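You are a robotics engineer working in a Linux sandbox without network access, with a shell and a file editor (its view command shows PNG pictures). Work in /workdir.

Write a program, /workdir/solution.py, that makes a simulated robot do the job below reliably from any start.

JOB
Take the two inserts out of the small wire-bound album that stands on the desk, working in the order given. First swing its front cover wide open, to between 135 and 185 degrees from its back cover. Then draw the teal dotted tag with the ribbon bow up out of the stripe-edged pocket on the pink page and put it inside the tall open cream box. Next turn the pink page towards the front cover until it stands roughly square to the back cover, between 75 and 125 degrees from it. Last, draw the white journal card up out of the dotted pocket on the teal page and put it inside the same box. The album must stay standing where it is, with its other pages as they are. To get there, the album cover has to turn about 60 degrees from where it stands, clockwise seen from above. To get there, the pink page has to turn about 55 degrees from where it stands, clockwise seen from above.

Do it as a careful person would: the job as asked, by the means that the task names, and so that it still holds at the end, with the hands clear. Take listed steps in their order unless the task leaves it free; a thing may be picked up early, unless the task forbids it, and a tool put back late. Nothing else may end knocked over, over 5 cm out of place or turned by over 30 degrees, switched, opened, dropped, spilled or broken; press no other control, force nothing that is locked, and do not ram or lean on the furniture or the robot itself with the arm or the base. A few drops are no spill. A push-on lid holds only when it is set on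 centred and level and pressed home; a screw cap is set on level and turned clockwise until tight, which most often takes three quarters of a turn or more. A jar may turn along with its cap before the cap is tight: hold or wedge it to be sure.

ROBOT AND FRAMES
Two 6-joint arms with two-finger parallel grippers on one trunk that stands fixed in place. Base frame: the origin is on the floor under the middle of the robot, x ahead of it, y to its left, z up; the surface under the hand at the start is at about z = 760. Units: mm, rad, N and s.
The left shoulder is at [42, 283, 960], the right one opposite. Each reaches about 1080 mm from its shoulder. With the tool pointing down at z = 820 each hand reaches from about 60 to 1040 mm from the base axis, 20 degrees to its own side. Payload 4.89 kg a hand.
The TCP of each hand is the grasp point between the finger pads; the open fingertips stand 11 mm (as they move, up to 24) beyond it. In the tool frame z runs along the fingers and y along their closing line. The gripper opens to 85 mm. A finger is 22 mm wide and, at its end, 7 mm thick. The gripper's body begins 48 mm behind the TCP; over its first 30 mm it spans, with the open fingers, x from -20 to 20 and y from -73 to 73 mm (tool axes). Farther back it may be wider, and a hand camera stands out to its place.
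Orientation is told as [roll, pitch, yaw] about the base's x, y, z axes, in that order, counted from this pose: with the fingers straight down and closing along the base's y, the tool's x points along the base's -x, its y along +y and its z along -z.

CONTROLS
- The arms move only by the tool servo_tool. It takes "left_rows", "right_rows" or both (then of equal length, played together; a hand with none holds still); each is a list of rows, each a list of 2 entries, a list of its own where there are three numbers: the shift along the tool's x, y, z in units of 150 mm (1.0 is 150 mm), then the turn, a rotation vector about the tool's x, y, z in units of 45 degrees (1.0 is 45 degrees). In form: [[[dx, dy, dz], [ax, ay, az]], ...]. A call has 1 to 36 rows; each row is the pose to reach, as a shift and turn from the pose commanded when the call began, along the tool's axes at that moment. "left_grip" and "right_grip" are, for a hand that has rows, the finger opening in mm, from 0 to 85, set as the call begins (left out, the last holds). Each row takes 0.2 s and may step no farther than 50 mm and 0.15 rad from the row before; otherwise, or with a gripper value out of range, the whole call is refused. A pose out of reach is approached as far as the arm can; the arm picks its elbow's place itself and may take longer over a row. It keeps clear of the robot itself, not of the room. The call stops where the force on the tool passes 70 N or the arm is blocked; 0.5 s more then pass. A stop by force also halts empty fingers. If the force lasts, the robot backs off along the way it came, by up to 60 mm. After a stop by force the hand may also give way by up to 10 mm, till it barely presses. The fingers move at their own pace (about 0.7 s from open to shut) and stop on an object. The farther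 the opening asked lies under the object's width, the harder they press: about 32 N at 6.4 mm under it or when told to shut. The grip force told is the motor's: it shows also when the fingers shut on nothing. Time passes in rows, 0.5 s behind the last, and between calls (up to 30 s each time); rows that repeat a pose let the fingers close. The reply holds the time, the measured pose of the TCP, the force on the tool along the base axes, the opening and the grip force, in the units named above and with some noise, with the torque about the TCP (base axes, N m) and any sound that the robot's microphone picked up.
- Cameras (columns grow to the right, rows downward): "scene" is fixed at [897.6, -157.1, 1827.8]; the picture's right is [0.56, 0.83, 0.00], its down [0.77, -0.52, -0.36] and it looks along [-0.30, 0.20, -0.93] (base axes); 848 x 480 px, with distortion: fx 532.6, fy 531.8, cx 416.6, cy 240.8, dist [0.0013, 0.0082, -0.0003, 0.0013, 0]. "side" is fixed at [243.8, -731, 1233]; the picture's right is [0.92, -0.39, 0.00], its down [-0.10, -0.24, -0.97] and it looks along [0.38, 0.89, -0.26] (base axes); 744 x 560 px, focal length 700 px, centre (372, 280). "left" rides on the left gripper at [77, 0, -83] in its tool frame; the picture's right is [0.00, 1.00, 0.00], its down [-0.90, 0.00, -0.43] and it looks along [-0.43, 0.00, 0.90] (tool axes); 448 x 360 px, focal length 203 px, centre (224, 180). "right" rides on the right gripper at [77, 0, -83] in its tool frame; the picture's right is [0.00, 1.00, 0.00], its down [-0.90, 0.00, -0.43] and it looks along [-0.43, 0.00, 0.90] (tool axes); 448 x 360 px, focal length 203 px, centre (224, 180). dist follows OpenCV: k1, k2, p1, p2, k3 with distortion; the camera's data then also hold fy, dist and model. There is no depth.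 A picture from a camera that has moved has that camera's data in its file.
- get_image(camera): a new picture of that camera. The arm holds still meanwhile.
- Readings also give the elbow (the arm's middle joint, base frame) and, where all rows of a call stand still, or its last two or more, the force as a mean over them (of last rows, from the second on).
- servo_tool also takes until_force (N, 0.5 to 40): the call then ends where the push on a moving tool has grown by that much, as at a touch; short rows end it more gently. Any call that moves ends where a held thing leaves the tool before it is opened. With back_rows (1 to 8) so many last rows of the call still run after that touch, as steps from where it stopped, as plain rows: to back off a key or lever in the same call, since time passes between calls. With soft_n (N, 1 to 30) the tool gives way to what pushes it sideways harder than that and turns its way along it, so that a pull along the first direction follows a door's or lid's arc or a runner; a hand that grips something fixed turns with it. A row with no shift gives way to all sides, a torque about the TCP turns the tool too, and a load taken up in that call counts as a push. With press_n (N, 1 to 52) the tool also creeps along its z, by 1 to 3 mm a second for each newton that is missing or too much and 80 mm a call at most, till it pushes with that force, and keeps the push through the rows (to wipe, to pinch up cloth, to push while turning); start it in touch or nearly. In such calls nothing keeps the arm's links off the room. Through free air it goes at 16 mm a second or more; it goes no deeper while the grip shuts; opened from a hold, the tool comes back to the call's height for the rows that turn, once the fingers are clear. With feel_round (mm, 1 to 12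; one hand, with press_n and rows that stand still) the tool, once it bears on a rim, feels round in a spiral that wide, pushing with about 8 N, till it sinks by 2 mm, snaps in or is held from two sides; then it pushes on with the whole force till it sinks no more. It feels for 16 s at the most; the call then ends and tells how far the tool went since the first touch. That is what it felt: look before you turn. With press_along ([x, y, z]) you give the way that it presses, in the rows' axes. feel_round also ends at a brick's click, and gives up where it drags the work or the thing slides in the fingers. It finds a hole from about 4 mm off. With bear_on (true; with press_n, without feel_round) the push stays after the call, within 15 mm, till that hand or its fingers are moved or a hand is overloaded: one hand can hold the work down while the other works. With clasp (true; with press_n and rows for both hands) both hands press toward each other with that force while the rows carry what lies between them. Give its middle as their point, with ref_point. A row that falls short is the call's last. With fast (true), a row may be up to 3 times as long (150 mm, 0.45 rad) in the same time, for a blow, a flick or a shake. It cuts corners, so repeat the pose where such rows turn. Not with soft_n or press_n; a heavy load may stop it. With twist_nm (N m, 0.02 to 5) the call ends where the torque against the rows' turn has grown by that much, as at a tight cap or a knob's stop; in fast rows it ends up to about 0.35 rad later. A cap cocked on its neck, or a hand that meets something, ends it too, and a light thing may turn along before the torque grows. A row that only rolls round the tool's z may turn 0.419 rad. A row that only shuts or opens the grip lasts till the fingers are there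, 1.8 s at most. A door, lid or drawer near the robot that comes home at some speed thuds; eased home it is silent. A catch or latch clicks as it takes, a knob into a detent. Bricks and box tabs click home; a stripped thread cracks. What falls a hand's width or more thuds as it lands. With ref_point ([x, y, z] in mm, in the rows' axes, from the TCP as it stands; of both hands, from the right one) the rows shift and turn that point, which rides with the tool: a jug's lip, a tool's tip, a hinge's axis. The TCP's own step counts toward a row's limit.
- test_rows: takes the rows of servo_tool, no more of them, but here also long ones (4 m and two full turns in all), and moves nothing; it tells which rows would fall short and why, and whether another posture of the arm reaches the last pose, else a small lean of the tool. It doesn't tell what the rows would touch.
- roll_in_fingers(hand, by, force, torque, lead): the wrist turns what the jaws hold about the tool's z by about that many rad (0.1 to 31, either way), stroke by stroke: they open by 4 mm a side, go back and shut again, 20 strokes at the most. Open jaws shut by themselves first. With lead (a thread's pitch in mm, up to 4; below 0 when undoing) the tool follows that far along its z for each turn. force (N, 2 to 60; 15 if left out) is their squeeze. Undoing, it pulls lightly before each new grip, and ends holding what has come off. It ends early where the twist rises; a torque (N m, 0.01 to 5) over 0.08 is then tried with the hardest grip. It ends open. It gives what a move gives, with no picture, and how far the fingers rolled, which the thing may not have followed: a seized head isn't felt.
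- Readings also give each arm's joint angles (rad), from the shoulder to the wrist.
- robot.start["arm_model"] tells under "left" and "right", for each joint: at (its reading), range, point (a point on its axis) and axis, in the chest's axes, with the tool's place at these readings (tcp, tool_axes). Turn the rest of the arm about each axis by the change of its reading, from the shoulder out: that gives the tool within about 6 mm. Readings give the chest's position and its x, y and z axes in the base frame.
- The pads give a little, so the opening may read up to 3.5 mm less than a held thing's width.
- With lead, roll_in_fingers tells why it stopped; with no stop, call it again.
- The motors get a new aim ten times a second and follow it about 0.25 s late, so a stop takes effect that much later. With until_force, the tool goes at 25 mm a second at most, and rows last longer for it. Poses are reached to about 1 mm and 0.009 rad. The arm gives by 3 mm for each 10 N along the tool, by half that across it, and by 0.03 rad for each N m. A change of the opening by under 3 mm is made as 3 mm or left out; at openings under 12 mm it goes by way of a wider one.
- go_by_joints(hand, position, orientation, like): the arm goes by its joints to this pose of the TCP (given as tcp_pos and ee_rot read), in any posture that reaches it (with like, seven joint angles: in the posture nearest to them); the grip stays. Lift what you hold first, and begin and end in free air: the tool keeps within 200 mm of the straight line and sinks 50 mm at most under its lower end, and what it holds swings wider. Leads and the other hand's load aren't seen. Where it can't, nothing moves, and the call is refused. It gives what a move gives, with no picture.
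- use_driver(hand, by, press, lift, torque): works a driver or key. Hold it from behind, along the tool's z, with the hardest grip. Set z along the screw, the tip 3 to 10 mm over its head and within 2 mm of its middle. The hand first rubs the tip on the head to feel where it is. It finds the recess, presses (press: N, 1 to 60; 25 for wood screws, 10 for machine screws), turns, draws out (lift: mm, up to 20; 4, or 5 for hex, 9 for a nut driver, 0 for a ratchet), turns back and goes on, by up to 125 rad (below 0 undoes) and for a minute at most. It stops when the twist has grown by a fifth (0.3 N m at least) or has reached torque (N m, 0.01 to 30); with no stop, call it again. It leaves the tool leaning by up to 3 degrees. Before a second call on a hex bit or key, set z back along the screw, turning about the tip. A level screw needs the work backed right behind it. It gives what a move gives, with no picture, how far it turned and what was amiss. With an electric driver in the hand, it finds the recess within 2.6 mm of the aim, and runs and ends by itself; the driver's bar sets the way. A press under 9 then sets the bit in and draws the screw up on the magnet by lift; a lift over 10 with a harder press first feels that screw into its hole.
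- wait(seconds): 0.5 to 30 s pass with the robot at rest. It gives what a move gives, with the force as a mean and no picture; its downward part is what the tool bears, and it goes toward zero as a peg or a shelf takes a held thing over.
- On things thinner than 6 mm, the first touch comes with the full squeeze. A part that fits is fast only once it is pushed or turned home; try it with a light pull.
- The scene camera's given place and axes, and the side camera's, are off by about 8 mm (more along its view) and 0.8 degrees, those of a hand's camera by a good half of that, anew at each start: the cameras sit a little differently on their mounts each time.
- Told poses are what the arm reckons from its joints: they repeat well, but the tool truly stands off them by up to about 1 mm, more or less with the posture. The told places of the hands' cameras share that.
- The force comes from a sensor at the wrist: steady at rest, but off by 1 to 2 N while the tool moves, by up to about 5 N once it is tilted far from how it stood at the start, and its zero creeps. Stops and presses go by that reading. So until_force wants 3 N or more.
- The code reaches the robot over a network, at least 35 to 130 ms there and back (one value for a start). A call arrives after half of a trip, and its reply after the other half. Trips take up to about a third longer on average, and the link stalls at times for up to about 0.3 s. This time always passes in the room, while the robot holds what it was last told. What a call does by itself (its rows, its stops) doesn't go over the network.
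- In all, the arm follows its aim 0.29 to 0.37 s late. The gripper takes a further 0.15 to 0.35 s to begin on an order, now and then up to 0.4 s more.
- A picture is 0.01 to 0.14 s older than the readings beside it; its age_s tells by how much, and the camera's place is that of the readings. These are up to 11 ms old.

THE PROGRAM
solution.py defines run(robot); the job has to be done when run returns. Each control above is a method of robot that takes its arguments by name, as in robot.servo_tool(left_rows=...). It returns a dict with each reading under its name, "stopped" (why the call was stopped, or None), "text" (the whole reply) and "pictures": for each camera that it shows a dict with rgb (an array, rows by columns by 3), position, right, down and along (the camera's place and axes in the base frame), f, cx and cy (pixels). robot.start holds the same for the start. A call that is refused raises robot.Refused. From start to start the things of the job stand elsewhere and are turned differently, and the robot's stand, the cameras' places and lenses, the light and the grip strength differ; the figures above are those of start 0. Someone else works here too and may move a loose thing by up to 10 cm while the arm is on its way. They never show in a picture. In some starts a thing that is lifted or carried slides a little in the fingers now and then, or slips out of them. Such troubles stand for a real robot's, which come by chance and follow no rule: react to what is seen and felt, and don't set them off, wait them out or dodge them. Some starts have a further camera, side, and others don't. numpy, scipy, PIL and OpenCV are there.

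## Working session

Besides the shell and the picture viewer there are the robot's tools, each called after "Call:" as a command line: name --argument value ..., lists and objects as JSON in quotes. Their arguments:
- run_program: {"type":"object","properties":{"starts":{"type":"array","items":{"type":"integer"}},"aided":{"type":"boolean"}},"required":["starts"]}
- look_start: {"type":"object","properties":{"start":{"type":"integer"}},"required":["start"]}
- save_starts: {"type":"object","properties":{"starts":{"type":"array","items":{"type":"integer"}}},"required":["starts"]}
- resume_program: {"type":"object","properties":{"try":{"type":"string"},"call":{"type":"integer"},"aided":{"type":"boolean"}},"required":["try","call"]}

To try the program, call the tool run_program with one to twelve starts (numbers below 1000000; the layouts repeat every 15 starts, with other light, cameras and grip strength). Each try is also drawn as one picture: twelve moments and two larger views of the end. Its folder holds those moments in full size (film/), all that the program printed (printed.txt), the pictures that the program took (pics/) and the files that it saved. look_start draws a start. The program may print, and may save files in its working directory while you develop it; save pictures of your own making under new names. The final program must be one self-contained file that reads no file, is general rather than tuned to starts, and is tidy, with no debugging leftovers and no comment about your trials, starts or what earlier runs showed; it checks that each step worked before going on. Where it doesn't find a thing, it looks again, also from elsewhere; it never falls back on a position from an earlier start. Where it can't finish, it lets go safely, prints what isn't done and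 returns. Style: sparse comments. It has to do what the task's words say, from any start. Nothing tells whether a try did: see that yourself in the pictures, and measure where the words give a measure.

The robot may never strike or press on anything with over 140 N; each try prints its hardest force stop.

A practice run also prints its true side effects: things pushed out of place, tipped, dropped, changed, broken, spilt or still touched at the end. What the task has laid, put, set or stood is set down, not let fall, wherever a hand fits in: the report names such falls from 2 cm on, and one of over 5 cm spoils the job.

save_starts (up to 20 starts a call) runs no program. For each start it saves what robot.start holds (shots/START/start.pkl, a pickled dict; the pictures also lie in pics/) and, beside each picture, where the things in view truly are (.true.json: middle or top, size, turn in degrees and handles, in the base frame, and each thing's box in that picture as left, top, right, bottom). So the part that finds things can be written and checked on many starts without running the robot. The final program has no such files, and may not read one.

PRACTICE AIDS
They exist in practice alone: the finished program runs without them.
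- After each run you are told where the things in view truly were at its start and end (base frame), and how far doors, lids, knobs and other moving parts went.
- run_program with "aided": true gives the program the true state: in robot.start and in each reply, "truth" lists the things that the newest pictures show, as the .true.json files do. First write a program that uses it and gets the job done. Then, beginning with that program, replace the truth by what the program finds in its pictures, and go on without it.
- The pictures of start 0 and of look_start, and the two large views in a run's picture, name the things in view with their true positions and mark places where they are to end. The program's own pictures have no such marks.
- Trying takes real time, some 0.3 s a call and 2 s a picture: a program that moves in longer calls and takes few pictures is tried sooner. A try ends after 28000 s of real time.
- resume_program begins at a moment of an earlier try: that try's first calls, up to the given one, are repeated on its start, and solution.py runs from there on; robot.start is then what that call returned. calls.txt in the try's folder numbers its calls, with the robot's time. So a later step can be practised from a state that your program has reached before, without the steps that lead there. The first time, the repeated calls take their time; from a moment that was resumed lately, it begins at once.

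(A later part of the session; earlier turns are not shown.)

```bash
cd /workdir && ls dev && cat dev/p1_motion.py
```

```text
b2.py
base.py
e1.py
e10.py
e11.py
e12.py
e13.py
e14.py
e15.py
e16.py
e2.py
e3.py
e4.py
e5.py
e6.py
e7.py
e8.py
e9.py
lab.py
mont.py
p1_motion.py
p1_motion_v1.py
p2_eyes.py
p3_job.py
p3_job_v1.py
shots.py
stub.py
t1.py
t10.py
t11.py
t2.py
t3.py
t4.py
t5.py
t6.py
t7.py
t8.py
t9.py
vis.py
"""Open the album, put its tag and its journal card in the box, and turn the pink page between."""
from functools import cached_property
from itertools import combinations

import cv2
import numpy as np
from scipy.ndimage import maximum_filter1d
from scipy.optimize import least_squares
from scipy.spatial.transform import Rotation as Rot

UP = np.array([0.0, 0.0, 1.0])

# The robot (mm, rad).
SIDE = {'left': 1, 'right': -1}
MAX_STRETCH = 810
MAX_ROLL = 2.75
TIP, PAD_HALF = 23.5, 11.0
CAM_AT = np.array([77.0, 0.0, -83.0])
CAM_AXES = np.column_stack([[0, 1, 0], [-0.9023, 0, -0.4311], [-0.4311, 0, 0.9023]])

# The things (mm). Along a leaf, s runs from the hinge outward and n toward the leaf's front.
DESK = 760.0
LEAF_TOP = DESK + 125
LEAF_N = {'cover': 6.3, 'pink': -0.6, 'teal': -3.0, 'gold': -6.0, 'back': -8.8}
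BOX_HALF, BOX_WALL = np.array([105.0, 70.0]), 3.0
BOX_FLOOR, BOX_RIM = DESK + 4, DESK + 176

# An insert is placed by its outer bottom corner (s, z); a hold is (inward of that corner, up from it, wrist lean).
TAG = dict(name='tag', leaf='pink', size=(70, 121), corner=(97, DESK + 16), n=3.2, mouth=DESK + 112,
           strip=(8, 110.2, 32), opening=16, thick=(1.5, 4.8), box_lean=30, box_tilt=3)
CARD = dict(name='card', leaf='teal', size=(78, 84), corner=(168, DESK + 46), n=-0.5, mouth=DESK + 99,
            strip=(10, 80, 55), opening=12, thick=(0.5, 1.9), box_lean=10, box_tilt=0,
            pocket=(86, 174), propped=42, deep=(48, 64, 57))

# Degrees from the back cover: aim, least, most.
GOALS = {'cover': (149, 141, 179), 'pink': (96, 83, 117)}


class Failed(Exception):
    pass


def unit(v):
    return v / np.linalg.norm(v, axis=-1, keepdims=True)


def heading(deg):
    return np.array([np.cos(np.radians(deg)), np.sin(np.radians(deg)), 0.0])


def flat(p):
    return np.array([p[0], p[1], 0.0])


def leaning(toward, lean):
    """Tool axes whose wrist leans toward a heading, with the camera on the upper side."""
    y = heading(toward - 90)
    z = -np.cos(np.radians(lean)) * UP - np.sin(np.radians(lean)) * heading(toward)
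    return np.column_stack([np.cross(-y, z), -y, z])


def gripper_outline(gap):
    z = np.arange(TIP, -100, -1.0)
    levels = [-100, -68, -40, -21, -5, 17, 17.1, TIP]
    y = np.interp(z, levels, [63, 63, 44, 30, 14.5, 13, 6.5, 6.5]) + gap / 2 * np.interp(z, [-68, -5], [0.4, 1])
    x = np.where(z > -5, PAD_HALF, 20)
    fingers = [np.column_stack([a * x, b * y, z]) for a in (-1, 1) for b in (-1, 1)]
    blocks = [(x, y, z) for x in (-55, 64, 98) for y in (-25, 25) for z in range(-84, -124, -2)]
    return np.vstack(fingers + [blocks])


class Hand:
    def __init__(self, robot, state, name):
        self.robot, self.state, self.name = robot, state, name
        self.shoulder = np.array([60.0, 420.0 * SIDE[name], 960.0])

    @property
    def p(self):
        return np.array(self.state[self.name + '_tcp_pos'], float)

    @property
    def R(self):
        return Rot.from_euler('xyz', self.state[self.name + '_ee_rot']).as_matrix() @ np.diag([-1.0, 1, -1])

    @property
    def gap(self):
        return self.state[self.name + '_finger_gap']

    def force(self):
        self.state.update(self.robot.wait(seconds=0.6))
        return np.array(self.state[self.name + '_contact_force'], float)

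    def _elbow_axis(self, p, z):
        w = p - 242 * z - self.shoulder
        a = np.arctan2(w[1], w[0]) + SIDE[self.name] * np.arcsin(min(1, 134 / np.hypot(w[0], w[1])))
        return np.array([-np.sin(a), np.cos(a), 0])

    def stretch(self, p, R):
        """Distance from the shoulder to the wrist's first joint: 817 with a straight elbow."""
        z = R[:, 2]
        v = self._elbow_axis(p, z)
        return np.linalg.norm(p - 242 * z - self.shoulder + SIDE[self.name] * 134 * v - 100 * unit(np.cross(z, v)))

    def roll(self, p, R):
        x = unit(np.cross(self._elbow_axis(p, R[:, 2]), R[:, 2]))
        return np.arctan2(np.cross(x, R[:, 0]) @ R[:, 2], x @ R[:, 0])

    def rolled(self, p, z, roll):
        x = unit(np.cross(self._elbow_axis(p, z), z))
        x = x * np.cos(roll) + np.cross(z, x) * np.sin(roll)
        return np.column_stack([x, np.cross(z, x), z])

    def reaches(self, p, R):
        return self.stretch(p, R) <= MAX_STRETCH and abs(self.roll(p, R)) <= MAX_ROLL

    def within_reach(self, p, R):
        while self.stretch(p, R) > MAX_STRETCH + 3:
            p = p + unit(flat(self.shoulder - p))
        return p

    def follow(self, poses, grip=None, **options):
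        """Goes through the poses; returns why it was stopped, or None."""
        if grip is not None:
            options[self.name + '_grip'] = float(grip)
        for i in range(0, len(poses), 36):
            p0, R0 = self.p, self.R
            rows = [[(R0.T @ (p - p0) / 150).tolist(), (Rot.from_matrix(R0.T @ R).as_rotvec() * 4 / np.pi).tolist()]
                    for p, R in poses[i:i + 36]]
            self.state.update(self.robot.servo_tool(**{self.name + '_rows': rows}, **options))
            if self.state['stopped']:
                return self.state['stopped']
        return None

    def move(self, p, R=None, grip=None, step=40, **options):
        """A straight move that rolls the wrist the way its range allows and stays within reach."""
        p0, R0 = self.p, self.R
        R = R0 if R is None else R
        r0, r1 = self.roll(p0, R0), self.roll(p, R)
        count = int(np.linalg.norm(p - p0) / step) + 1
        while True:
            poses = [(p0, R0)]
            for k in np.arange(1, count + 1) / count:
                q = p0 + (p - p0) * k
                Rk = self.rolled(q, unit(R0[:, 2] * (1 - k) + R[:, 2] * k), r0 + (r1 - r0) * k)
                poses.append((self.within_reach(q, Rk), Rk))
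            worst = max(max(Rot.from_matrix(A.T @ B).magnitude() / 0.13, np.linalg.norm(b - a) / 46)
                        for (a, A), (b, B) in zip(poses, poses[1:]))
            if (worst <= 1 and abs(r1 - r0) < 0.3 * count) or count > 200:
                break
            count += 1
        self.aim = poses[-1]
        return self.follow(poses[1:], grip, **options)

    def go(self, p, R=None, grip=None, step=40):
        """A move through free air that has to arrive."""
        stopped = self.move(p, R, grip, step)
        p, R = self.aim
        if stopped or np.linalg.norm(self.p - p) > 6 or Rot.from_matrix(self.R.T @ R).magnitude() > 0.05:
            raise Failed(f'the {self.name} hand did not get where it was sent ({stopped or "out of reach"})')

    def rise(self, z, step=25):
        if self.p[2] < z:
            self.move(flat(self.p) + z * UP, step=step)

    def back_off(self, by, up):
        self.move(self.p + by * unit(flat(self.shoulder - self.p)) + up * UP)

    def grip(self, gap):
        if abs(self.gap - gap) > 1 or gap == 0:
            self.follow([(self.p, self.R)] * 5, gap)

    def aim_camera(self, at, target, roll):
        along, R = unit(target - at), self.R
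        for _ in range(20):
            R = Rot.from_rotvec(np.cross(R @ CAM_AXES[:, 2], along)).as_matrix() @ R
            R = self.rolled(at - R @ CAM_AT, R[:, 2], roll)
        return at - R @ CAM_AT, R


class Album:
    def __init__(self, pivot, headings):
        self.pivot, self.headings = pivot, headings

    def angle(self, leaf):
        return self.headings['back'] - self.headings[leaf]

    def turned(self, leaf, by):
        return Album(self.pivot, {**self.headings, leaf: self.headings[leaf] - by})

    def point(self, direction, s, n, z):
        return self.pivot + s * heading(direction) + n * heading(direction - 90) + z * UP


class Sheet:
    """An insert in the plane of its page, tilted outward about its outer bottom corner."""

    def __init__(self, album, spec, corner=None, tilt=0):
        self.direction = album.headings[spec['leaf']]
        s, z = corner or spec['corner']
        self.origin = album.point(self.direction, s, spec['n'], z)
        out, cos, sin = heading(self.direction), np.cos(np.radians(tilt)), np.sin(np.radians(tilt))
        self.axes = np.array([sin * UP - cos * out, cos * UP + sin * out])
        self.corners = self.origin + (np.array([[0, 0], [1, 0], [0, 1], [1, 1]]) * spec['size']) @ self.axes

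    def hold(self, inward, up, lean, twist=0):
        """The pose that brings the lowest corner of the pads to a point of the insert."""
        R = leaning(self.direction - twist, lean)
        return self.origin + np.array([inward, up]) @ self.axes - TIP * R[:, 2] + PAD_HALF * R[:, 0], R


class Box:
    def __init__(self, centre, yaw):
        self.centre, self.yaw = centre, yaw
        self.axes = np.column_stack([heading(yaw), heading(yaw + 90)])
```

```bash
cd /workdir && cat dev/p3_job.py dev/stub.py
```

```text
def between(keys, counts):
    """Evenly spaced values from each key to the next."""
    return [v for a, b, n in zip(keys, keys[1:], counts) for v in np.linspace(a, b, n + 1)[1:]]


def tag_path(album):
    s, z = TAG['corner']
    return [Sheet(album, TAG, (s, h)).hold(*TAG['strip']) for h in np.arange(z, TAG['mouth'] + 18, 5)]


def propping_path(album):
    """Lifts the card, tips it and rests its bottom edge on the pocket's inner end, one corner staying inside."""
    (s, z), top, (inward, up, lean) = CARD['corner'], CARD['mouth'] - 13, CARD['strip']
    rest = [CARD['pocket'][0], CARD['mouth']] + 62 * heading(-24)[:2]
    keys = [(s, z, 0, 0), (s, top - 8, 0, 0), (s, top, 15, 15), (s - 22, top, 15, 15), (*rest, 24, 17)]
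    return [Sheet(album, CARD, (s, z), tilt).hold(inward, up, lean + turn)
            for s, z, tilt, turn in keys[:1] + between(keys, (7, 4, 5, 5))]


def propped_card(album, lift=0, turn=0):
    """The card standing on a corner between the two ends of its pocket."""
    (inner, outer), (cos, sin, _) = CARD['pocket'], heading(CARD['propped'])
    corner = inner + (outer - inner) * cos * cos, CARD['mouth'] - (outer - inner) * cos * sin + lift
    return Sheet(album, CARD, corner, CARD['propped'] + turn)


def card_path(album):
    inward, up, lean = CARD['deep']
    keys = [(0, 0), (20, 0), (60, 12)]
    return [propped_card(album, lift, turn).hold(inward, up, lean + turn) for lift, turn in keys[:1] + between(keys, (4, 8))]


class Job:
    def __init__(self, robot):
        self.state = dict(robot.start)
        self.left, self.right = Hand(robot, self.state, 'left'), Hand(robot, self.state, 'right')
        self.eyes = Eyes(robot, self.state)
        self.album = self.box = self.carried = None
        self.steadied = False

    # Looking

    def view(self, at, target, roll):
        H = self.right
        H.move(*H.aim_camera(at, target, roll), grip=85)
        return self.eyes.look()

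    def view_album(self, angle, r, z, roll, aim=80):
        direction = self.album.headings['back'] - angle
        return self.view(self.album.point(direction, r, 0, z), self.album.point(direction, aim, 0, LEAF_TOP - 65), roll)

    def survey(self):
        self.left.move(np.array([500, 340, 1150.0]))
        self.view(np.array([470, -330, 1260.0]), np.array([600, -260, DESK]), 0.5)
        self.view(np.array([560, -60, 1280.0]), np.array([720, -20, DESK]), 0)
        self.album, self.box = self.eyes.album(), self.eyes.box()
        self.view_album(50, 270, 1100, -0.5, aim=20)
        self.view_album(70, 240, 1085, 0.5, aim=30)
        self.view_album(35, 200, 1110, 1.4)
        self.view_album(80, 170, 1112, 2.3)
        self.view_album(20, 130, 1105, 2.3, aim=110)
        self.album = self.eyes.album()

    def measure_album(self):
        self.right.rise(LEAF_TOP + 100)
        self.view_album(75, 190, 1112, 2.4, aim=90)
        self.view_album(20, 165, 1108, 1.9, aim=110)
        self.album = self.eyes.album()

    # Turning leaves

    def push_leaf(self, H, leaf, angle):
        """Pushes a leaf round by its top edge with the shut fingers."""
        album = self.album
        start, end = album.headings[leaf], album.headings['back'] - angle
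        way = np.sign(start - end)
        outline = gripper_outline(0)

        def pose(direction, lean, clear, lift=0):
            point = album.point(direction, 150, LEAF_N[leaf], LEAF_TOP - 14)
            back = unit(flat(H.shoulder - point))
            z = -np.cos(np.radians(lean)) * UP - np.sin(np.radians(lean)) * back
            R = H.rolled(point, z, 0 if H is self.left else np.pi / 2)
            body = (outline - [0, 0, TIP]) @ R.T
            ahead = way * heading(direction - 90)
            return point - TIP * z - (max(body[body[:, 2] < 14] @ ahead) + clear) * ahead + lift * UP, R

        lean = next((a for a in range(0, 50, 5)
                     if H.reaches(*pose(start, a, 14, 40)) and H.reaches(*pose(end, a, 0, 40))), None)
        if lean is None:
            raise Failed(f'the {leaf} leaf is out of reach')
        H.go(*pose(start, lean, 14, 90), grip=0)
        H.go(*pose(start, lean, 14, 38))
        if not H.move(*pose(start, lean, 14), step=5, until_force=4):
            H.follow([pose(start, lean, c) for c in (10, 6, 3, 0)] +
                     [pose(d, lean, 0) for d in between((start, end), [int(abs(start - end) / 2) + 3])])
            H.follow([pose(end, lean, c) for c in (4, 10)])
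        H.rise(LEAF_TOP + 120)

    def turn_leaf(self, leaf, aim, least, most):
        for _ in range(4):
            if least <= self.album.angle(leaf) <= most:
                return
            if leaf == 'cover':
                self.right.back_off(150, 70)
                self.release_album()
                self.push_leaf(self.left, leaf, aim)
                self.left.move(self.left.p + 40 * UP + 120 * heading(170))
            else:
                self.push_leaf(self.right, leaf, aim)
            self.measure_album()
        if not least <= self.album.angle(leaf) <= most:
            raise Failed(f'the {leaf} leaf stands at {self.album.angle(leaf):.0f} degrees')

    def steady_album(self):
        """The left hand bears down on the back leaves beside the hinge and stays there."""
        H = self.left
        for _ in range(3):
            back = self.album.headings['back']
            R = leaning(back - 165, 35) @ Rot.from_euler('z', -90, degrees=True).as_matrix()
            p = self.album.point(back - 4, 22, -6, LEAF_TOP) - TIP * R[:, 2] + 6.5 * np.sign(R[2, 1]) * R[:, 1]
            self.right.back_off(60, 30)
            H.rise(LEAF_TOP + 110)
            H.go(p + 70 * UP, R, grip=0)
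            H.go(p + 7 * UP, R, step=20)
            self.steadied = bool(H.move(p - 6 * UP, R, step=1.5, until_force=3))
            log('hold', (H.p - p).round(1))
            if self.steadied:
                H.follow([(H.p, H.R)] * 8, press_n=10, bear_on=True, press_along=(H.R.T @ -UP).tolist())
            else:
                H.rise(LEAF_TOP + 110)
                H.back_off(150, 50)
            self.measure_album()
            if self.steadied:
                return
        raise Failed('the left hand did not meet the top of the album')

    def release_album(self):
        if self.steadied:
            self.steadied = False
            self.left.move(self.left.p + 8 * UP, step=1.5)
            self.left.rise(LEAF_TOP + 110)
            self.left.back_off(220, 100)

    # Drawing the inserts

    def holds(self, spec):
        return spec['thick'][0] < self.right.gap < spec['thick'][1]

    def settle(self, spec, rest):
        """Shifts the shut fingers across the page till the insert no longer presses on its pocket."""
        H, start = self.right, self.right.p
        front = heading(self.album.headings[spec['leaf']] - 90)
        for _ in range(3):
            push = (H.force() - rest) @ front
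            log('null', push.round(2))
            if abs(push) < 0.7:
                break
            H.move(H.p + np.clip(push / 1.3, -2, 2) * front)
        self.album = Album(self.album.pivot + (H.p - start) @ front * front, self.album.headings)

    def pinch_strip(self, spec, paths):
        """Pinches the strip of an insert that shows above its page; returns how far above the plan, or None."""
        H, leaf, (inward, up, lean) = self.right, spec['leaf'], spec['strip']
        twist = next((a for a in range(26) if H.reaches(*Sheet(self.album, spec).hold(inward, up + 10, lean, a))), None)
        give = next((a for a in np.arange(0, 14, 0.5) if all(
            H.reaches(*pose) for path in paths for pose in path(self.album.turned(leaf, a)))), None)
        if twist is None or give is None:
            raise Failed(f'the {spec["name"]} is out of reach')
        log(spec['name'], 'twist', twist, 'give', give)
        give, twist, above = (give, twist, 0) if give > 1.5 or twist > 2 else (0, 0, 0)

        def pose(height, turn=0, askew=None):
            return Sheet(self.album.turned(leaf, turn), spec).hold(inward, up + height, lean, twist if askew is None else askew)

        if np.linalg.norm(H.p - pose(0)[0]) > 100:
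            H.go(*pose(110), grip=spec['opening'])
            H.go(*pose(50)); self.eyes.look()
        for _ in range(7):
            H.grip(spec['opening'])
            if H.p[2] > pose(25)[0][2]:
                H.move(*pose(20), step=5, until_force=3)
            if H.move(*pose(above), step=2.5, until_force=3):
                log('touch', (H.p - pose(0)[0]).round(1))
                return None
            rest = H.force()
            H.grip(0)
            log('shut', above, H.gap, (H.p - H.aim[0]).round(1))
            if H.gap > spec['thick'][0] and give + twist > 0:
                # With the pads askew the insert binds, so its page gives a little toward the arm.
                H.follow([pose(above, give * k, twist * (1 - k)) for k in np.linspace(0, 1, 11)[1:]])
                self.album, give, twist = self.album.turned(leaf, give), 0, 0
            elif self.holds(spec):
                self.settle(spec, rest)
                return above
            else:
                above += 1.0 if H.gap > spec['thick'][0] else -1.6
                if above < -4:
                    break
        return None

    def lift(self, spec, path, above=0):
        """Follows a path with a pinched insert; tells whether it is still held at the end."""
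        H = self.right
        stopped = H.follow([(H.within_reach(p + above * UP, R), R) for p, R in path[1:]], until_force=5)
        slide(self, spec['name'], 'lifted')
        if stopped and self.holds(spec):
            H.move(*path[0], step=5, until_force=3)
        return not stopped and self.holds(spec)

    def look_again(self, spec):
        self.right.grip(spec['opening'])
        self.measure_album()

    def draw_tag(self):
        for _ in range(12):
            above = self.pinch_strip(TAG, [tag_path])
            if above is None:
                self.look_again(TAG)
                continue
            corners = (Sheet(self.album, TAG).corners - self.right.p) @ self.right.R
            slide(self, 'tag', 'pinched')
            if self.lift(TAG, tag_path(self.album), above):
                return corners
        raise Failed('the tag did not come out')

    def pinch_propped_card(self):
        H, (p, R) = self.right, card_path(self.album)[0]
        H.grip(CARD['opening'])
        if np.linalg.norm(H.p - p) > 100:
            H.go(p + 110 * UP, R)
            H.go(p + 50 * UP, R)
        if H.move(p, R, step=4, until_force=3):
            log('touch deep', (H.p - p).round(1))
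            return False
        rest = H.force()
        H.grip(0)
        slide(self, 'card', 'deep')
        if self.holds(CARD):
            self.settle(CARD, rest)
        return self.holds(CARD)

    def draw_card(self):
        """Too little of the card shows to carry it by, so it is first propped up in its pocket and taken again."""
        moved = False
        for _ in range(16):
            if moved and self.pinch_propped_card():
                corners = (propped_card(self.album).corners - self.right.p) @ self.right.R
                if self.lift(CARD, card_path(self.album)):
                    return corners
                continue
            above = self.pinch_strip(CARD, [propping_path, card_path])
            if above is None:
                self.look_again(CARD)
            else:
                moved = True
                slide(self, 'card', 'pinched')
                self.right.follow([(self.right.within_reach(p + above * UP, R), R)
                                   for p, R in propping_path(self.album)[1:]], until_force=5)
                slide(self, 'card', 'propped')
        raise Failed('the card did not come out')

    # Putting them in the box

    def box_pose(self, spec, corners):
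        """The pose that stands an insert across the middle of the box's floor, clear of the walls."""
        H, box, options = self.right, self.box, []
        for side in (-90, 90):
            R = Rot.from_rotvec(heading(box.yaw + 90) * np.radians(spec['box_tilt'])).as_matrix()
            R = R @ leaning(box.yaw + side, spec['box_lean'])
            held, body = corners @ R.T, gripper_outline(12) @ R.T
            z = BOX_FLOOR - held[:, 2].min()
            inside = np.vstack([held, body[body[:, 2] + z < BOX_RIM + 5]]) @ box.axes
            p = box.centre - box.axes @ (inside.max(0) + inside.min(0)) / 2 + z * UP
            if H.reaches(p, R) and H.reaches(p + 205 * UP, R):
                options.append((abs(H.roll(p, R) - 1.2), p, R, BOX_HALF - 3 - np.ptp(inside, axis=0) / 2))
        if not options:
            raise Failed('the box is out of reach')
        log('room', min(options, key=lambda o: o[0])[3].round(1), 'roll', round(H.roll(*min(options, key=lambda o: o[0])[1:3]), 2))
        return min(options, key=lambda o: o[0])[1:3]

    def check_held(self, spec):
        slide(self, spec['name'], 'check')
        if not self.holds(spec):
            self.carried = None
            raise Failed(f'the {spec["name"]} fell out of the fingers')

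    def stand_down(self, z):
        """Lowers the carried insert till it bears on something; tells whether it did so before the tool got to z."""
        H = self.right
        rest = H.force()
        H.move(flat(H.p) + z * UP, step=1.5, until_force=3)
        for _ in range(8):
            f = H.force() - rest
            log('floor', round(H.p[2] - z, 1), f.round(1))
            if f[2] > 1.2:
                return True
            H.move(H.p - 0.7 * UP)
        return False

    def put_in_box(self, spec, corners):
        H, above = self.right, (BOX_RIM + 40 - BOX_FLOOR) * UP
        self.carried = corners
        H.rise(BOX_RIM + 35 + np.linalg.norm(corners, axis=1).max(), step=30)
        self.check_held(spec)
        for _ in range(6):
            p, R = self.box_pose(spec, corners)
            H.move(p + above, R)
            self.check_held(spec)
            self.eyes.look()
            self.box = self.eyes.box()
            p, R = self.box_pose(spec, corners)
            if np.linalg.norm(flat(H.p - p)) > 15:
                continue
            H.go(p + above, R)
            if not H.move(p + 25 * UP, R, step=5, until_force=4) and self.stand_down(p[2] - 10):
                slide(self, spec['name'], 'floor')
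                H.grip(12)
                self.carried = None
                H.move(flat(H.p) + (p + above)[2] * UP, step=20)
                self.eyes.look(); log('   after', [(t['name'], t['centre'], t['tilt']) for t in self.state['truth'] if t['name'] in ('dotted tag', 'journal card', 'photo box')])
                return
            log('early touch', (H.p - p).round(1))
            self.check_held(spec)
            H.rise((p + above)[2], step=15)
        raise Failed(f'the {spec["name"]} did not get down to the floor of the box')

    def work(self):
        self.survey()
        teal = self.album.angle('teal')
        self.turn_leaf('cover', *GOALS['cover'])
        self.steady_album()
        self.put_in_box(TAG, self.draw_tag())
        self.measure_album()
        self.turn_leaf('pink', *GOALS['pink'])
        self.put_in_box(CARD, self.draw_card())
        self.measure_album()
        self.turn_leaf('teal', teal, 0, teal + 3)
        self.release_album()
        self.measure_album()

import pickle
SHOTS = []
_f = open('log.txt', 'w')
def print(*a): _f.write(' '.join(map(str, a)) + '\n'); _f.flush()
log = print
def slide(job, name, tag):
    t = [t for t in job.state['truth'] if name in t['name'] and 'size' in t and ('journal' in t['name'] or 'dotted tag' in t['name'])]
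    H = job.right
    if t: print('   slide', name, tag, 't', job.state['t'], ((np.array(t[0]['centre']) - H.p) @ H.R).round(0), 'foot', t[0]['foot_top_z'][0], 'tilt', t[0]['tilt'], 'gap', H.gap, (job.state['stopped'] or '').replace('(right hand)', '')[11:50])
class Eyes:
    def __init__(self, robot, state):
        self.robot, self.state, self.known = robot, state, {}
        for c, pic in state['pictures'].items(): SHOTS.append(dict(cam=c, tag='start', pic=pic, state={k: v for k, v in state.items() if k != 'pictures'}))
        self.note()
    def note(self):
        for t in self.state['truth']: self.known[t['name']] = t
    def look(self):
        import inspect
        r = self.robot.get_image(camera='right'); self.state.update(r); self.note()
        st = [f.function for f in inspect.stack()[1:4] if f.function not in ('view', 'view_album')]
        SHOTS.append(dict(cam='right', tag=st[0] + str(len(SHOTS)), pic=r['pictures']['right'], known=dict(self.known), state={k: v for k, v in self.state.items() if k != 'pictures'}))
    def album(self):
        k = self.known
        a = dict(cover=k['album cover']['now'], pink=k['pink page']['now'], teal=k.get('teal page', dict(now=6.8))['now'], gold=k.get('gold dotted page', dict(now=3.2))['now'], back=0)
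        print('   T', k['album cover']['pivot'], a)
        return Album(flat(k['album cover']['pivot']), {n: 280.2 - v for n, v in a.items()})
    def box(self):
        t = self.known['photo box']; print('   box', t['centre'], t['yaw'])
        return Box(flat(t['centre']), t['yaw'])
def run(robot):
    try: Job(robot).work()
    except Failed as e: print('FAILED', e)
    finally: pickle.dump(SHOTS, open('shots.pkl', 'wb'))
```

```bash
cd /workdir && cat dev/p2_eyes.py dev/lab.py dev/t11.py; ls; ls runs 2>/dev/null | head -80
```

```text
class Shot:
    """A picture of the right hand's camera."""

    def __init__(self, picture, gap):
        self.rgb, self.f = picture['rgb'], picture['f']
        self.centre = np.array([picture['cx'], picture['cy']]) - 0.5
        self.told = np.array(picture['position'], float)
        self.axes = Rot.from_matrix(np.column_stack([picture[k] for k in ('right', 'down', 'along')])).as_matrix()
        self.clear = np.full(self.rgb.shape[:2], 255, np.uint8)
        outline = gripper_outline(gap)
        for side in (-1, 1):
            finger = outline[(side * outline[:, 1] > 0) & (outline[:, 2] > -70)]
            inner = np.column_stack([finger[:, 0], np.where(finger[:, 2] > -45, side * (gap / 2 - 3), 0), finger[:, 2]])
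            for part in (finger[:, 2] > -45, finger[:, 2] < -35):
                pixels = self.pixels((np.vstack([finger[part], inner[part]]) - CAM_AT) @ CAM_AXES)
                cv2.fillConvexPoly(self.clear, cv2.convexHull(pixels.astype(np.int32)), 0)

    def pixels(self, points):
        return points[..., :2] / np.maximum(points[..., 2:], 1) * self.f + self.centre

    def pose(self, mount):
        return self.told + self.axes @ mount[:3], self.axes @ Rot.from_rotvec(mount[3:]).as_matrix()

    @cached_property
    def features(self):
        grey = cv2.createCLAHE(2.0, (4, 4)).apply(cv2.cvtColor(self.rgb, cv2.COLOR_RGB2GRAY))
        sift = cv2.SIFT_create(1200, contrastThreshold=0.02, enable_precise_upscale=True)
        keys, looks = sift.detectAndCompute(grey, self.clear)
        if len(keys) < 2:
            return np.zeros((0, 3)), np.zeros((0, 128), np.float32)
        spots = (np.array([k.pt for k in keys]) - self.centre) / self.f
        return unit(np.column_stack([spots, np.ones(len(keys))])), np.sqrt(looks / looks.sum(1, keepdims=True))


def fit_mount(shots):
    """How the camera really sits on the hand: the shift and turn that make matching rays meet."""
    def misses(mount, pairs):
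        poses, out = [shot.pose(mount) for shot in shots], []
        for i, j, a, b in pairs:
            base, a, b = unit(poses[j][0] - poses[i][0]), a @ poses[i][1].T, b @ poses[j][1].T
            na, nb = np.cross(base, a), np.cross(base, b)
            out.append((na * b).sum(1) / np.sqrt((na ** 2 + nb ** 2).sum(1)) * shots[i].f)
        return np.concatenate(out)

    pairs = []
    for i, j in combinations(range(len(shots)), 2):
        (rays_a, looks_a), (rays_b, looks_b) = shots[i].features, shots[j].features
        if len(rays_a) and len(rays_b) and np.linalg.norm(shots[i].told - shots[j].told) > 30:
            matches = cv2.BFMatcher().knnMatch(looks_a, looks_b, k=2)
            index = np.array([(m.queryIdx, m.trainIdx) for m, n in matches if m.distance < 0.75 * n.distance], int)
            a, b = rays_a[index.reshape(-1, 2)[:, 0]], rays_b[index.reshape(-1, 2)[:, 1]]
            near = np.abs(misses(np.zeros(6), [(i, j, a, b)])) < 8
            if near.sum() > 5:
                pairs.append((i, j, a[near], b[near]))
    x, spread = np.zeros(6), np.array([3, 3, 3, 0.006, 0.006, 0.006])
    for width in (3, 1, 0.4) if pairs else ():
        def residuals(x):
            miss = misses(x * spread, pairs)
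            return np.append(np.sign(miss) * np.sqrt(np.log1p((miss / width) ** 2)), x)
        x = least_squares(residuals, x).x
    return x * spread


class Plan:
    """Pictures laid on a level plane, telling how well they show a straight edge at that height."""

    def __init__(self, shots, mount, z, centre, reach, blur, steps):
        self.step, self.corner = blur / 1.5, np.array(centre[:2]) - reach
        x, y = (np.arange(0, 2 * r, self.step) for r in np.broadcast_to(reach, 2))
        points = np.dstack(np.meshgrid(x + self.corner[0], y + self.corner[1]) + (np.full((len(y), len(x)), z),))
        self.steps, self.layers, self.maps = steps, [], {}
        for shot in shots:
            at, axes = shot.pose(mount)
            pixels = shot.pixels((points - at) @ axes).astype(np.float32)
            image = np.log(cv2.remap(shot.rgb.astype(np.float32), pixels, None, cv2.INTER_LINEAR) + 12)
            seen = cv2.erode(cv2.remap(shot.clear, pixels, None, cv2.INTER_NEAREST), np.ones((7, 7))) > 0
            gy, gx = np.gradient(cv2.GaussianBlur(image, None, 1.5), axis=(0, 1))
            (xy, xx), (yy, _) = (np.gradient(g @ np.float32([0.6, 0.3, 0.1]), axis=(0, 1)) for g in (gx, gy))
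            self.layers.append((seen, gx, gy, xx, xy, yy))

    def evidence(self, direction):
        key = round(direction / 10) % 18
        if key not in self.maps:
            c, s, _ = heading(10 * key).tolist()
            total = count = 0
            for seen, gx, gy, xx, xy, yy in self.layers:
                ridge = 2 * c * s * xy - s * s * xx - c * c * yy - abs(2 * c * s * xy + c * c * xx + s * s * yy)
                strength = np.maximum(ridge, 0) / 0.05
                if self.steps:
                    step = np.linalg.norm(c * gy - s * gx, axis=2) - np.linalg.norm(c * gx + s * gy, axis=2)
                    strength += np.maximum(step, 0) / 0.15
                total, count = total + seen * strength / (1 + strength), count + seen
            self.maps[key] = ((total + 0.05) / (count + 0.5)).astype(np.float32)
        return self.maps[key]

    def support(self, origins, direction, span, offset):
        """The mean evidence on a stretch of line that is placed from each of the origins."""
        line = np.linspace(*span, int((span[1] - span[0]) / self.step / 4))[:, None] * heading(direction)
        line = (line + offset * heading(direction - 90))[:, :2] - self.corner
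        spots = np.float32(origins / self.step)[:, None] + np.float32(line / self.step)
        return cv2.remap(self.evidence(direction), spots, None, cv2.INTER_LINEAR).mean(1)


def lattice(centre, reach, step):
    x, y = (np.arange(-r, r + step / 2, step) for r in np.broadcast_to(reach, 2))
    return np.dstack(np.meshgrid(x, y)).reshape(-1, 2) + centre[:2]


def best_fan(plan, pivots, backs, angles):
    """The album whose top edges show best, among the pivots, the back cover's headings and the leaves' angle ranges."""
    step, total, fans = backs[1] - backs[0], 0, {}
    for leaf, (least, most) in {'back': (0, 0), **angles}.items():
        width = int((most - least) / step) + 1
        directions = backs[0] - most + step * np.arange(len(backs) + width - 1)
        seen = np.array([plan.support(pivots, d, (20, 178), LEAF_N[leaf]) for d in directions])
        total = total + np.log(maximum_filter1d(seen, width, axis=0)[width // 2:][:len(backs)])
        fans[leaf] = directions, seen, width
    i, j = np.unravel_index(np.argmax(total), total.shape)
    found = {leaf: (seen[i:i + width, j].max(), directions[i + seen[i:i + width, j].argmax()])
             for leaf, (directions, seen, width) in fans.items()}
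    return Album(flat(pivots[j]), {leaf: d for leaf, (_, d) in found.items()}), {leaf: v for leaf, (v, _) in found.items()}


def best_rim(plan, centres, yaws):
    half = BOX_HALF - BOX_WALL / 2
    score = np.array([np.prod([plan.support(centres, yaw + 90 * k, (-half[k], half[k]), side * half[1 - k])
                               for k in (0, 1) for side in (-1, 1)], axis=0) ** 0.25 for yaw in yaws])
    i, j = np.unravel_index(np.argmax(score), score.shape)
    return Box(flat(centres[j]), yaws[i]), score[i, j]


def around(value, spread, step):
    return value + np.arange(-spread, spread + step / 2, step)


def rough_album(shots, mount, centre, reach, backs, angles):
    plan = Plan(shots, mount, LEAF_TOP, centre, np.add(reach, 190), 3.5, False)
    return best_fan(plan, lattice(centre, reach, 5), backs, angles)


def fine_album(shots, mount, album):
    plan = Plan(shots, mount, LEAF_TOP, album.pivot, 200, 1.3, False)
    back = album.headings['back']
    angles = {leaf: album.angle(leaf) + np.array([-8, 8]) for leaf in ('cover', 'pink')}
    album, _ = best_fan(plan, lattice(album.pivot, 9, 1.5), around(back, 7, 0.4), {**angles, 'teal': (5, 22), 'gold': (1.4, 4.2)})
    angles = {leaf: album.angle(leaf) + np.array([-0.9, 0.9]) for leaf in ('cover', 'pink', 'teal', 'gold')}
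    return best_fan(plan, lattice(album.pivot, 1.6, 0.4), around(album.headings['back'], 0.9, 0.15), angles)


def find_box(shots, mount, centre, reach):
    plan = Plan(shots, mount, BOX_RIM, centre, np.add(reach, 130), 3.5, True)
    box, rough = best_rim(plan, lattice(centre, reach, 5), np.arange(0, 180, 3))
    plan = Plan(shots, mount, BOX_RIM, box.centre, 140, 1.5, True)
    return best_rim(plan, lattice(box.centre, 8, 1), around(box.yaw, 4, 0.5)) + (rough,)
import sys,pickle,time,glob,os
from functools import cached_property
exec(open('/workdir/dev/p1_motion.py').read()); exec(open('/workdir/dev/p2_eyes.py').read())
np.set_printoptions(suppress=True,linewidth=200,precision=2)
def load(run):
    S=[s for s in pickle.load(open(f'/workdir/runs/{run}/shots.pkl','rb')) if s['cam']=='right']
    for s in S: s['shot']=Shot(s['pic'],s['state']['right_finger_gap'])
    if 'known' not in S[0] and 'known' in S[1]: S[0]['known']=S[1]['known']
    return S
def grid(ims,cols,out='/workdir/pics/m.png'):
    ims=[np.dstack([i]*3) if i.ndim==2 else i for i in ims]
    h=max(i.shape[0] for i in ims); w=max(i.shape[1] for i in ims)
    W=np.zeros((h*((len(ims)+cols-1)//cols),w*cols,3),np.uint8)
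    for k,i in enumerate(ims): W[k//cols*h:k//cols*h+i.shape[0],k%cols*w:k%cols*w+i.shape[1]]=i
    cv2.imwrite(out,W[...,::-1])
def truth(s):
    k=s['known']
    a=dict(cover=k['album cover']['now'], pink=k['pink page']['now'], teal=k.get('teal page', dict(now=6.8))['now'], gold=k.get('gold dotted page', dict(now=3.2))['now'], back=0)
    return Album(flat(k['album cover']['pivot']), {n: 280.2 - v for n, v in a.items()})
RUNS=['026_start14','026_start4','026_start6','020_start9','020_start3','019_start8','019_start10']
exec(open('/workdir/dev/lab.py').read())
def aerr(A,T):
    e=[(A.point(A.headings[l],s,0,0)-T.point(T.headings[l],s,0,0))@heading(T.headings[l]-90) for l,s in (('pink',85),('teal',158))]
    return f"piv {(A.pivot-T.pivot)[:2].round(1)} hd {np.array([(A.headings[l]-T.headings[l]+180)%360-180 for l in ('cover','pink','teal','gold','back')]).round(1)} lat {np.round(e,1)}"
def berr(B,s):
    t=s['known']['photo box']; return f"{(B.centre[:2]-t['centre'][:2]).round(1)} {(B.yaw-t['yaw']+90)%180-90:.1f}"
def q(v): return np.array(list(v.values())).round(2)
if __name__=='__main__':
  for run in sys.argv[1:] or RUNS:
    S=load(run); V=[s for s in S if s['tag'].startswith(('start','survey'))]
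    W=[s['shot'] for s in V[:-5]]; T=truth(V[-1])
    m0=fit_mount(W); t=time.time()
    A,v=rough_album(W,m0,np.array([820,100]),(280,350),np.arange(0,360,2.),dict(cover=(85,120),pink=(30,60),teal=(7,7)))
    print(run,'rough',aerr(A,T),q(v),f'{time.time()-t:.1f}s'); t=time.time()
    B,b,r=find_box(W,m0,np.array([620,-180]),(260,520)); print('   box',berr(B,V[1]),f'{b:.2f} {r:.2f} {time.time()-t:.1f}s')
    m=fit_mount([s['shot'] for s in V]); t=time.time()
    C=[s['shot'] for s in V[-5:]]
    A,v=rough_album(C,m,T.pivot,40,around(283,20,1.5),dict(cover=(85,120),pink=(30,60),teal=(7,7)))
    A,v=fine_album(C,m,A); print('   fine',aerr(A,T),q(v),f'{time.time()-t:.1f}s')
    M=[s for s in S if s['tag'].startswith('measure')]
    for a,b in zip(M[::2],M[1::2]):
        T=truth(b); C=[a['shot'],b['shot']]; t=time.time()
        A,v=rough_album(C,m,T.pivot,15,around(280,6,1.5),dict(cover=(115,185),pink=(30,112),teal=(7,7)))
        A,v=fine_album(C,m,A); print('   meas',aerr(A,T),q(v),f'{time.time()-t:.1f}s')
    for s in S:
        if s['tag'].startswith('put'):
            B,b,r=find_box([s['shot']],m,np.array(s['known']['photo box']['centre']),130); print('   put',berr(B,s),f'{b:.2f} {r:.2f}',end='')
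    print()
dev
pics
runs
shots
solution.py
start0
truth_tab.py
002_start0
003_start0
004_start8
005_start9
006_start0
007_start8
008_start10
009_start0
010_start0
011_start0
012_start0
013_start0
014_start10
015_start10
016_start0
017_start0
018_start0
019_start10
019_start8
020_start14
020_start3
020_start9
021_start14
021_start4
022_start4
023_start9
024_start9
025_start9
026_start14
026_start4
026_start6
```

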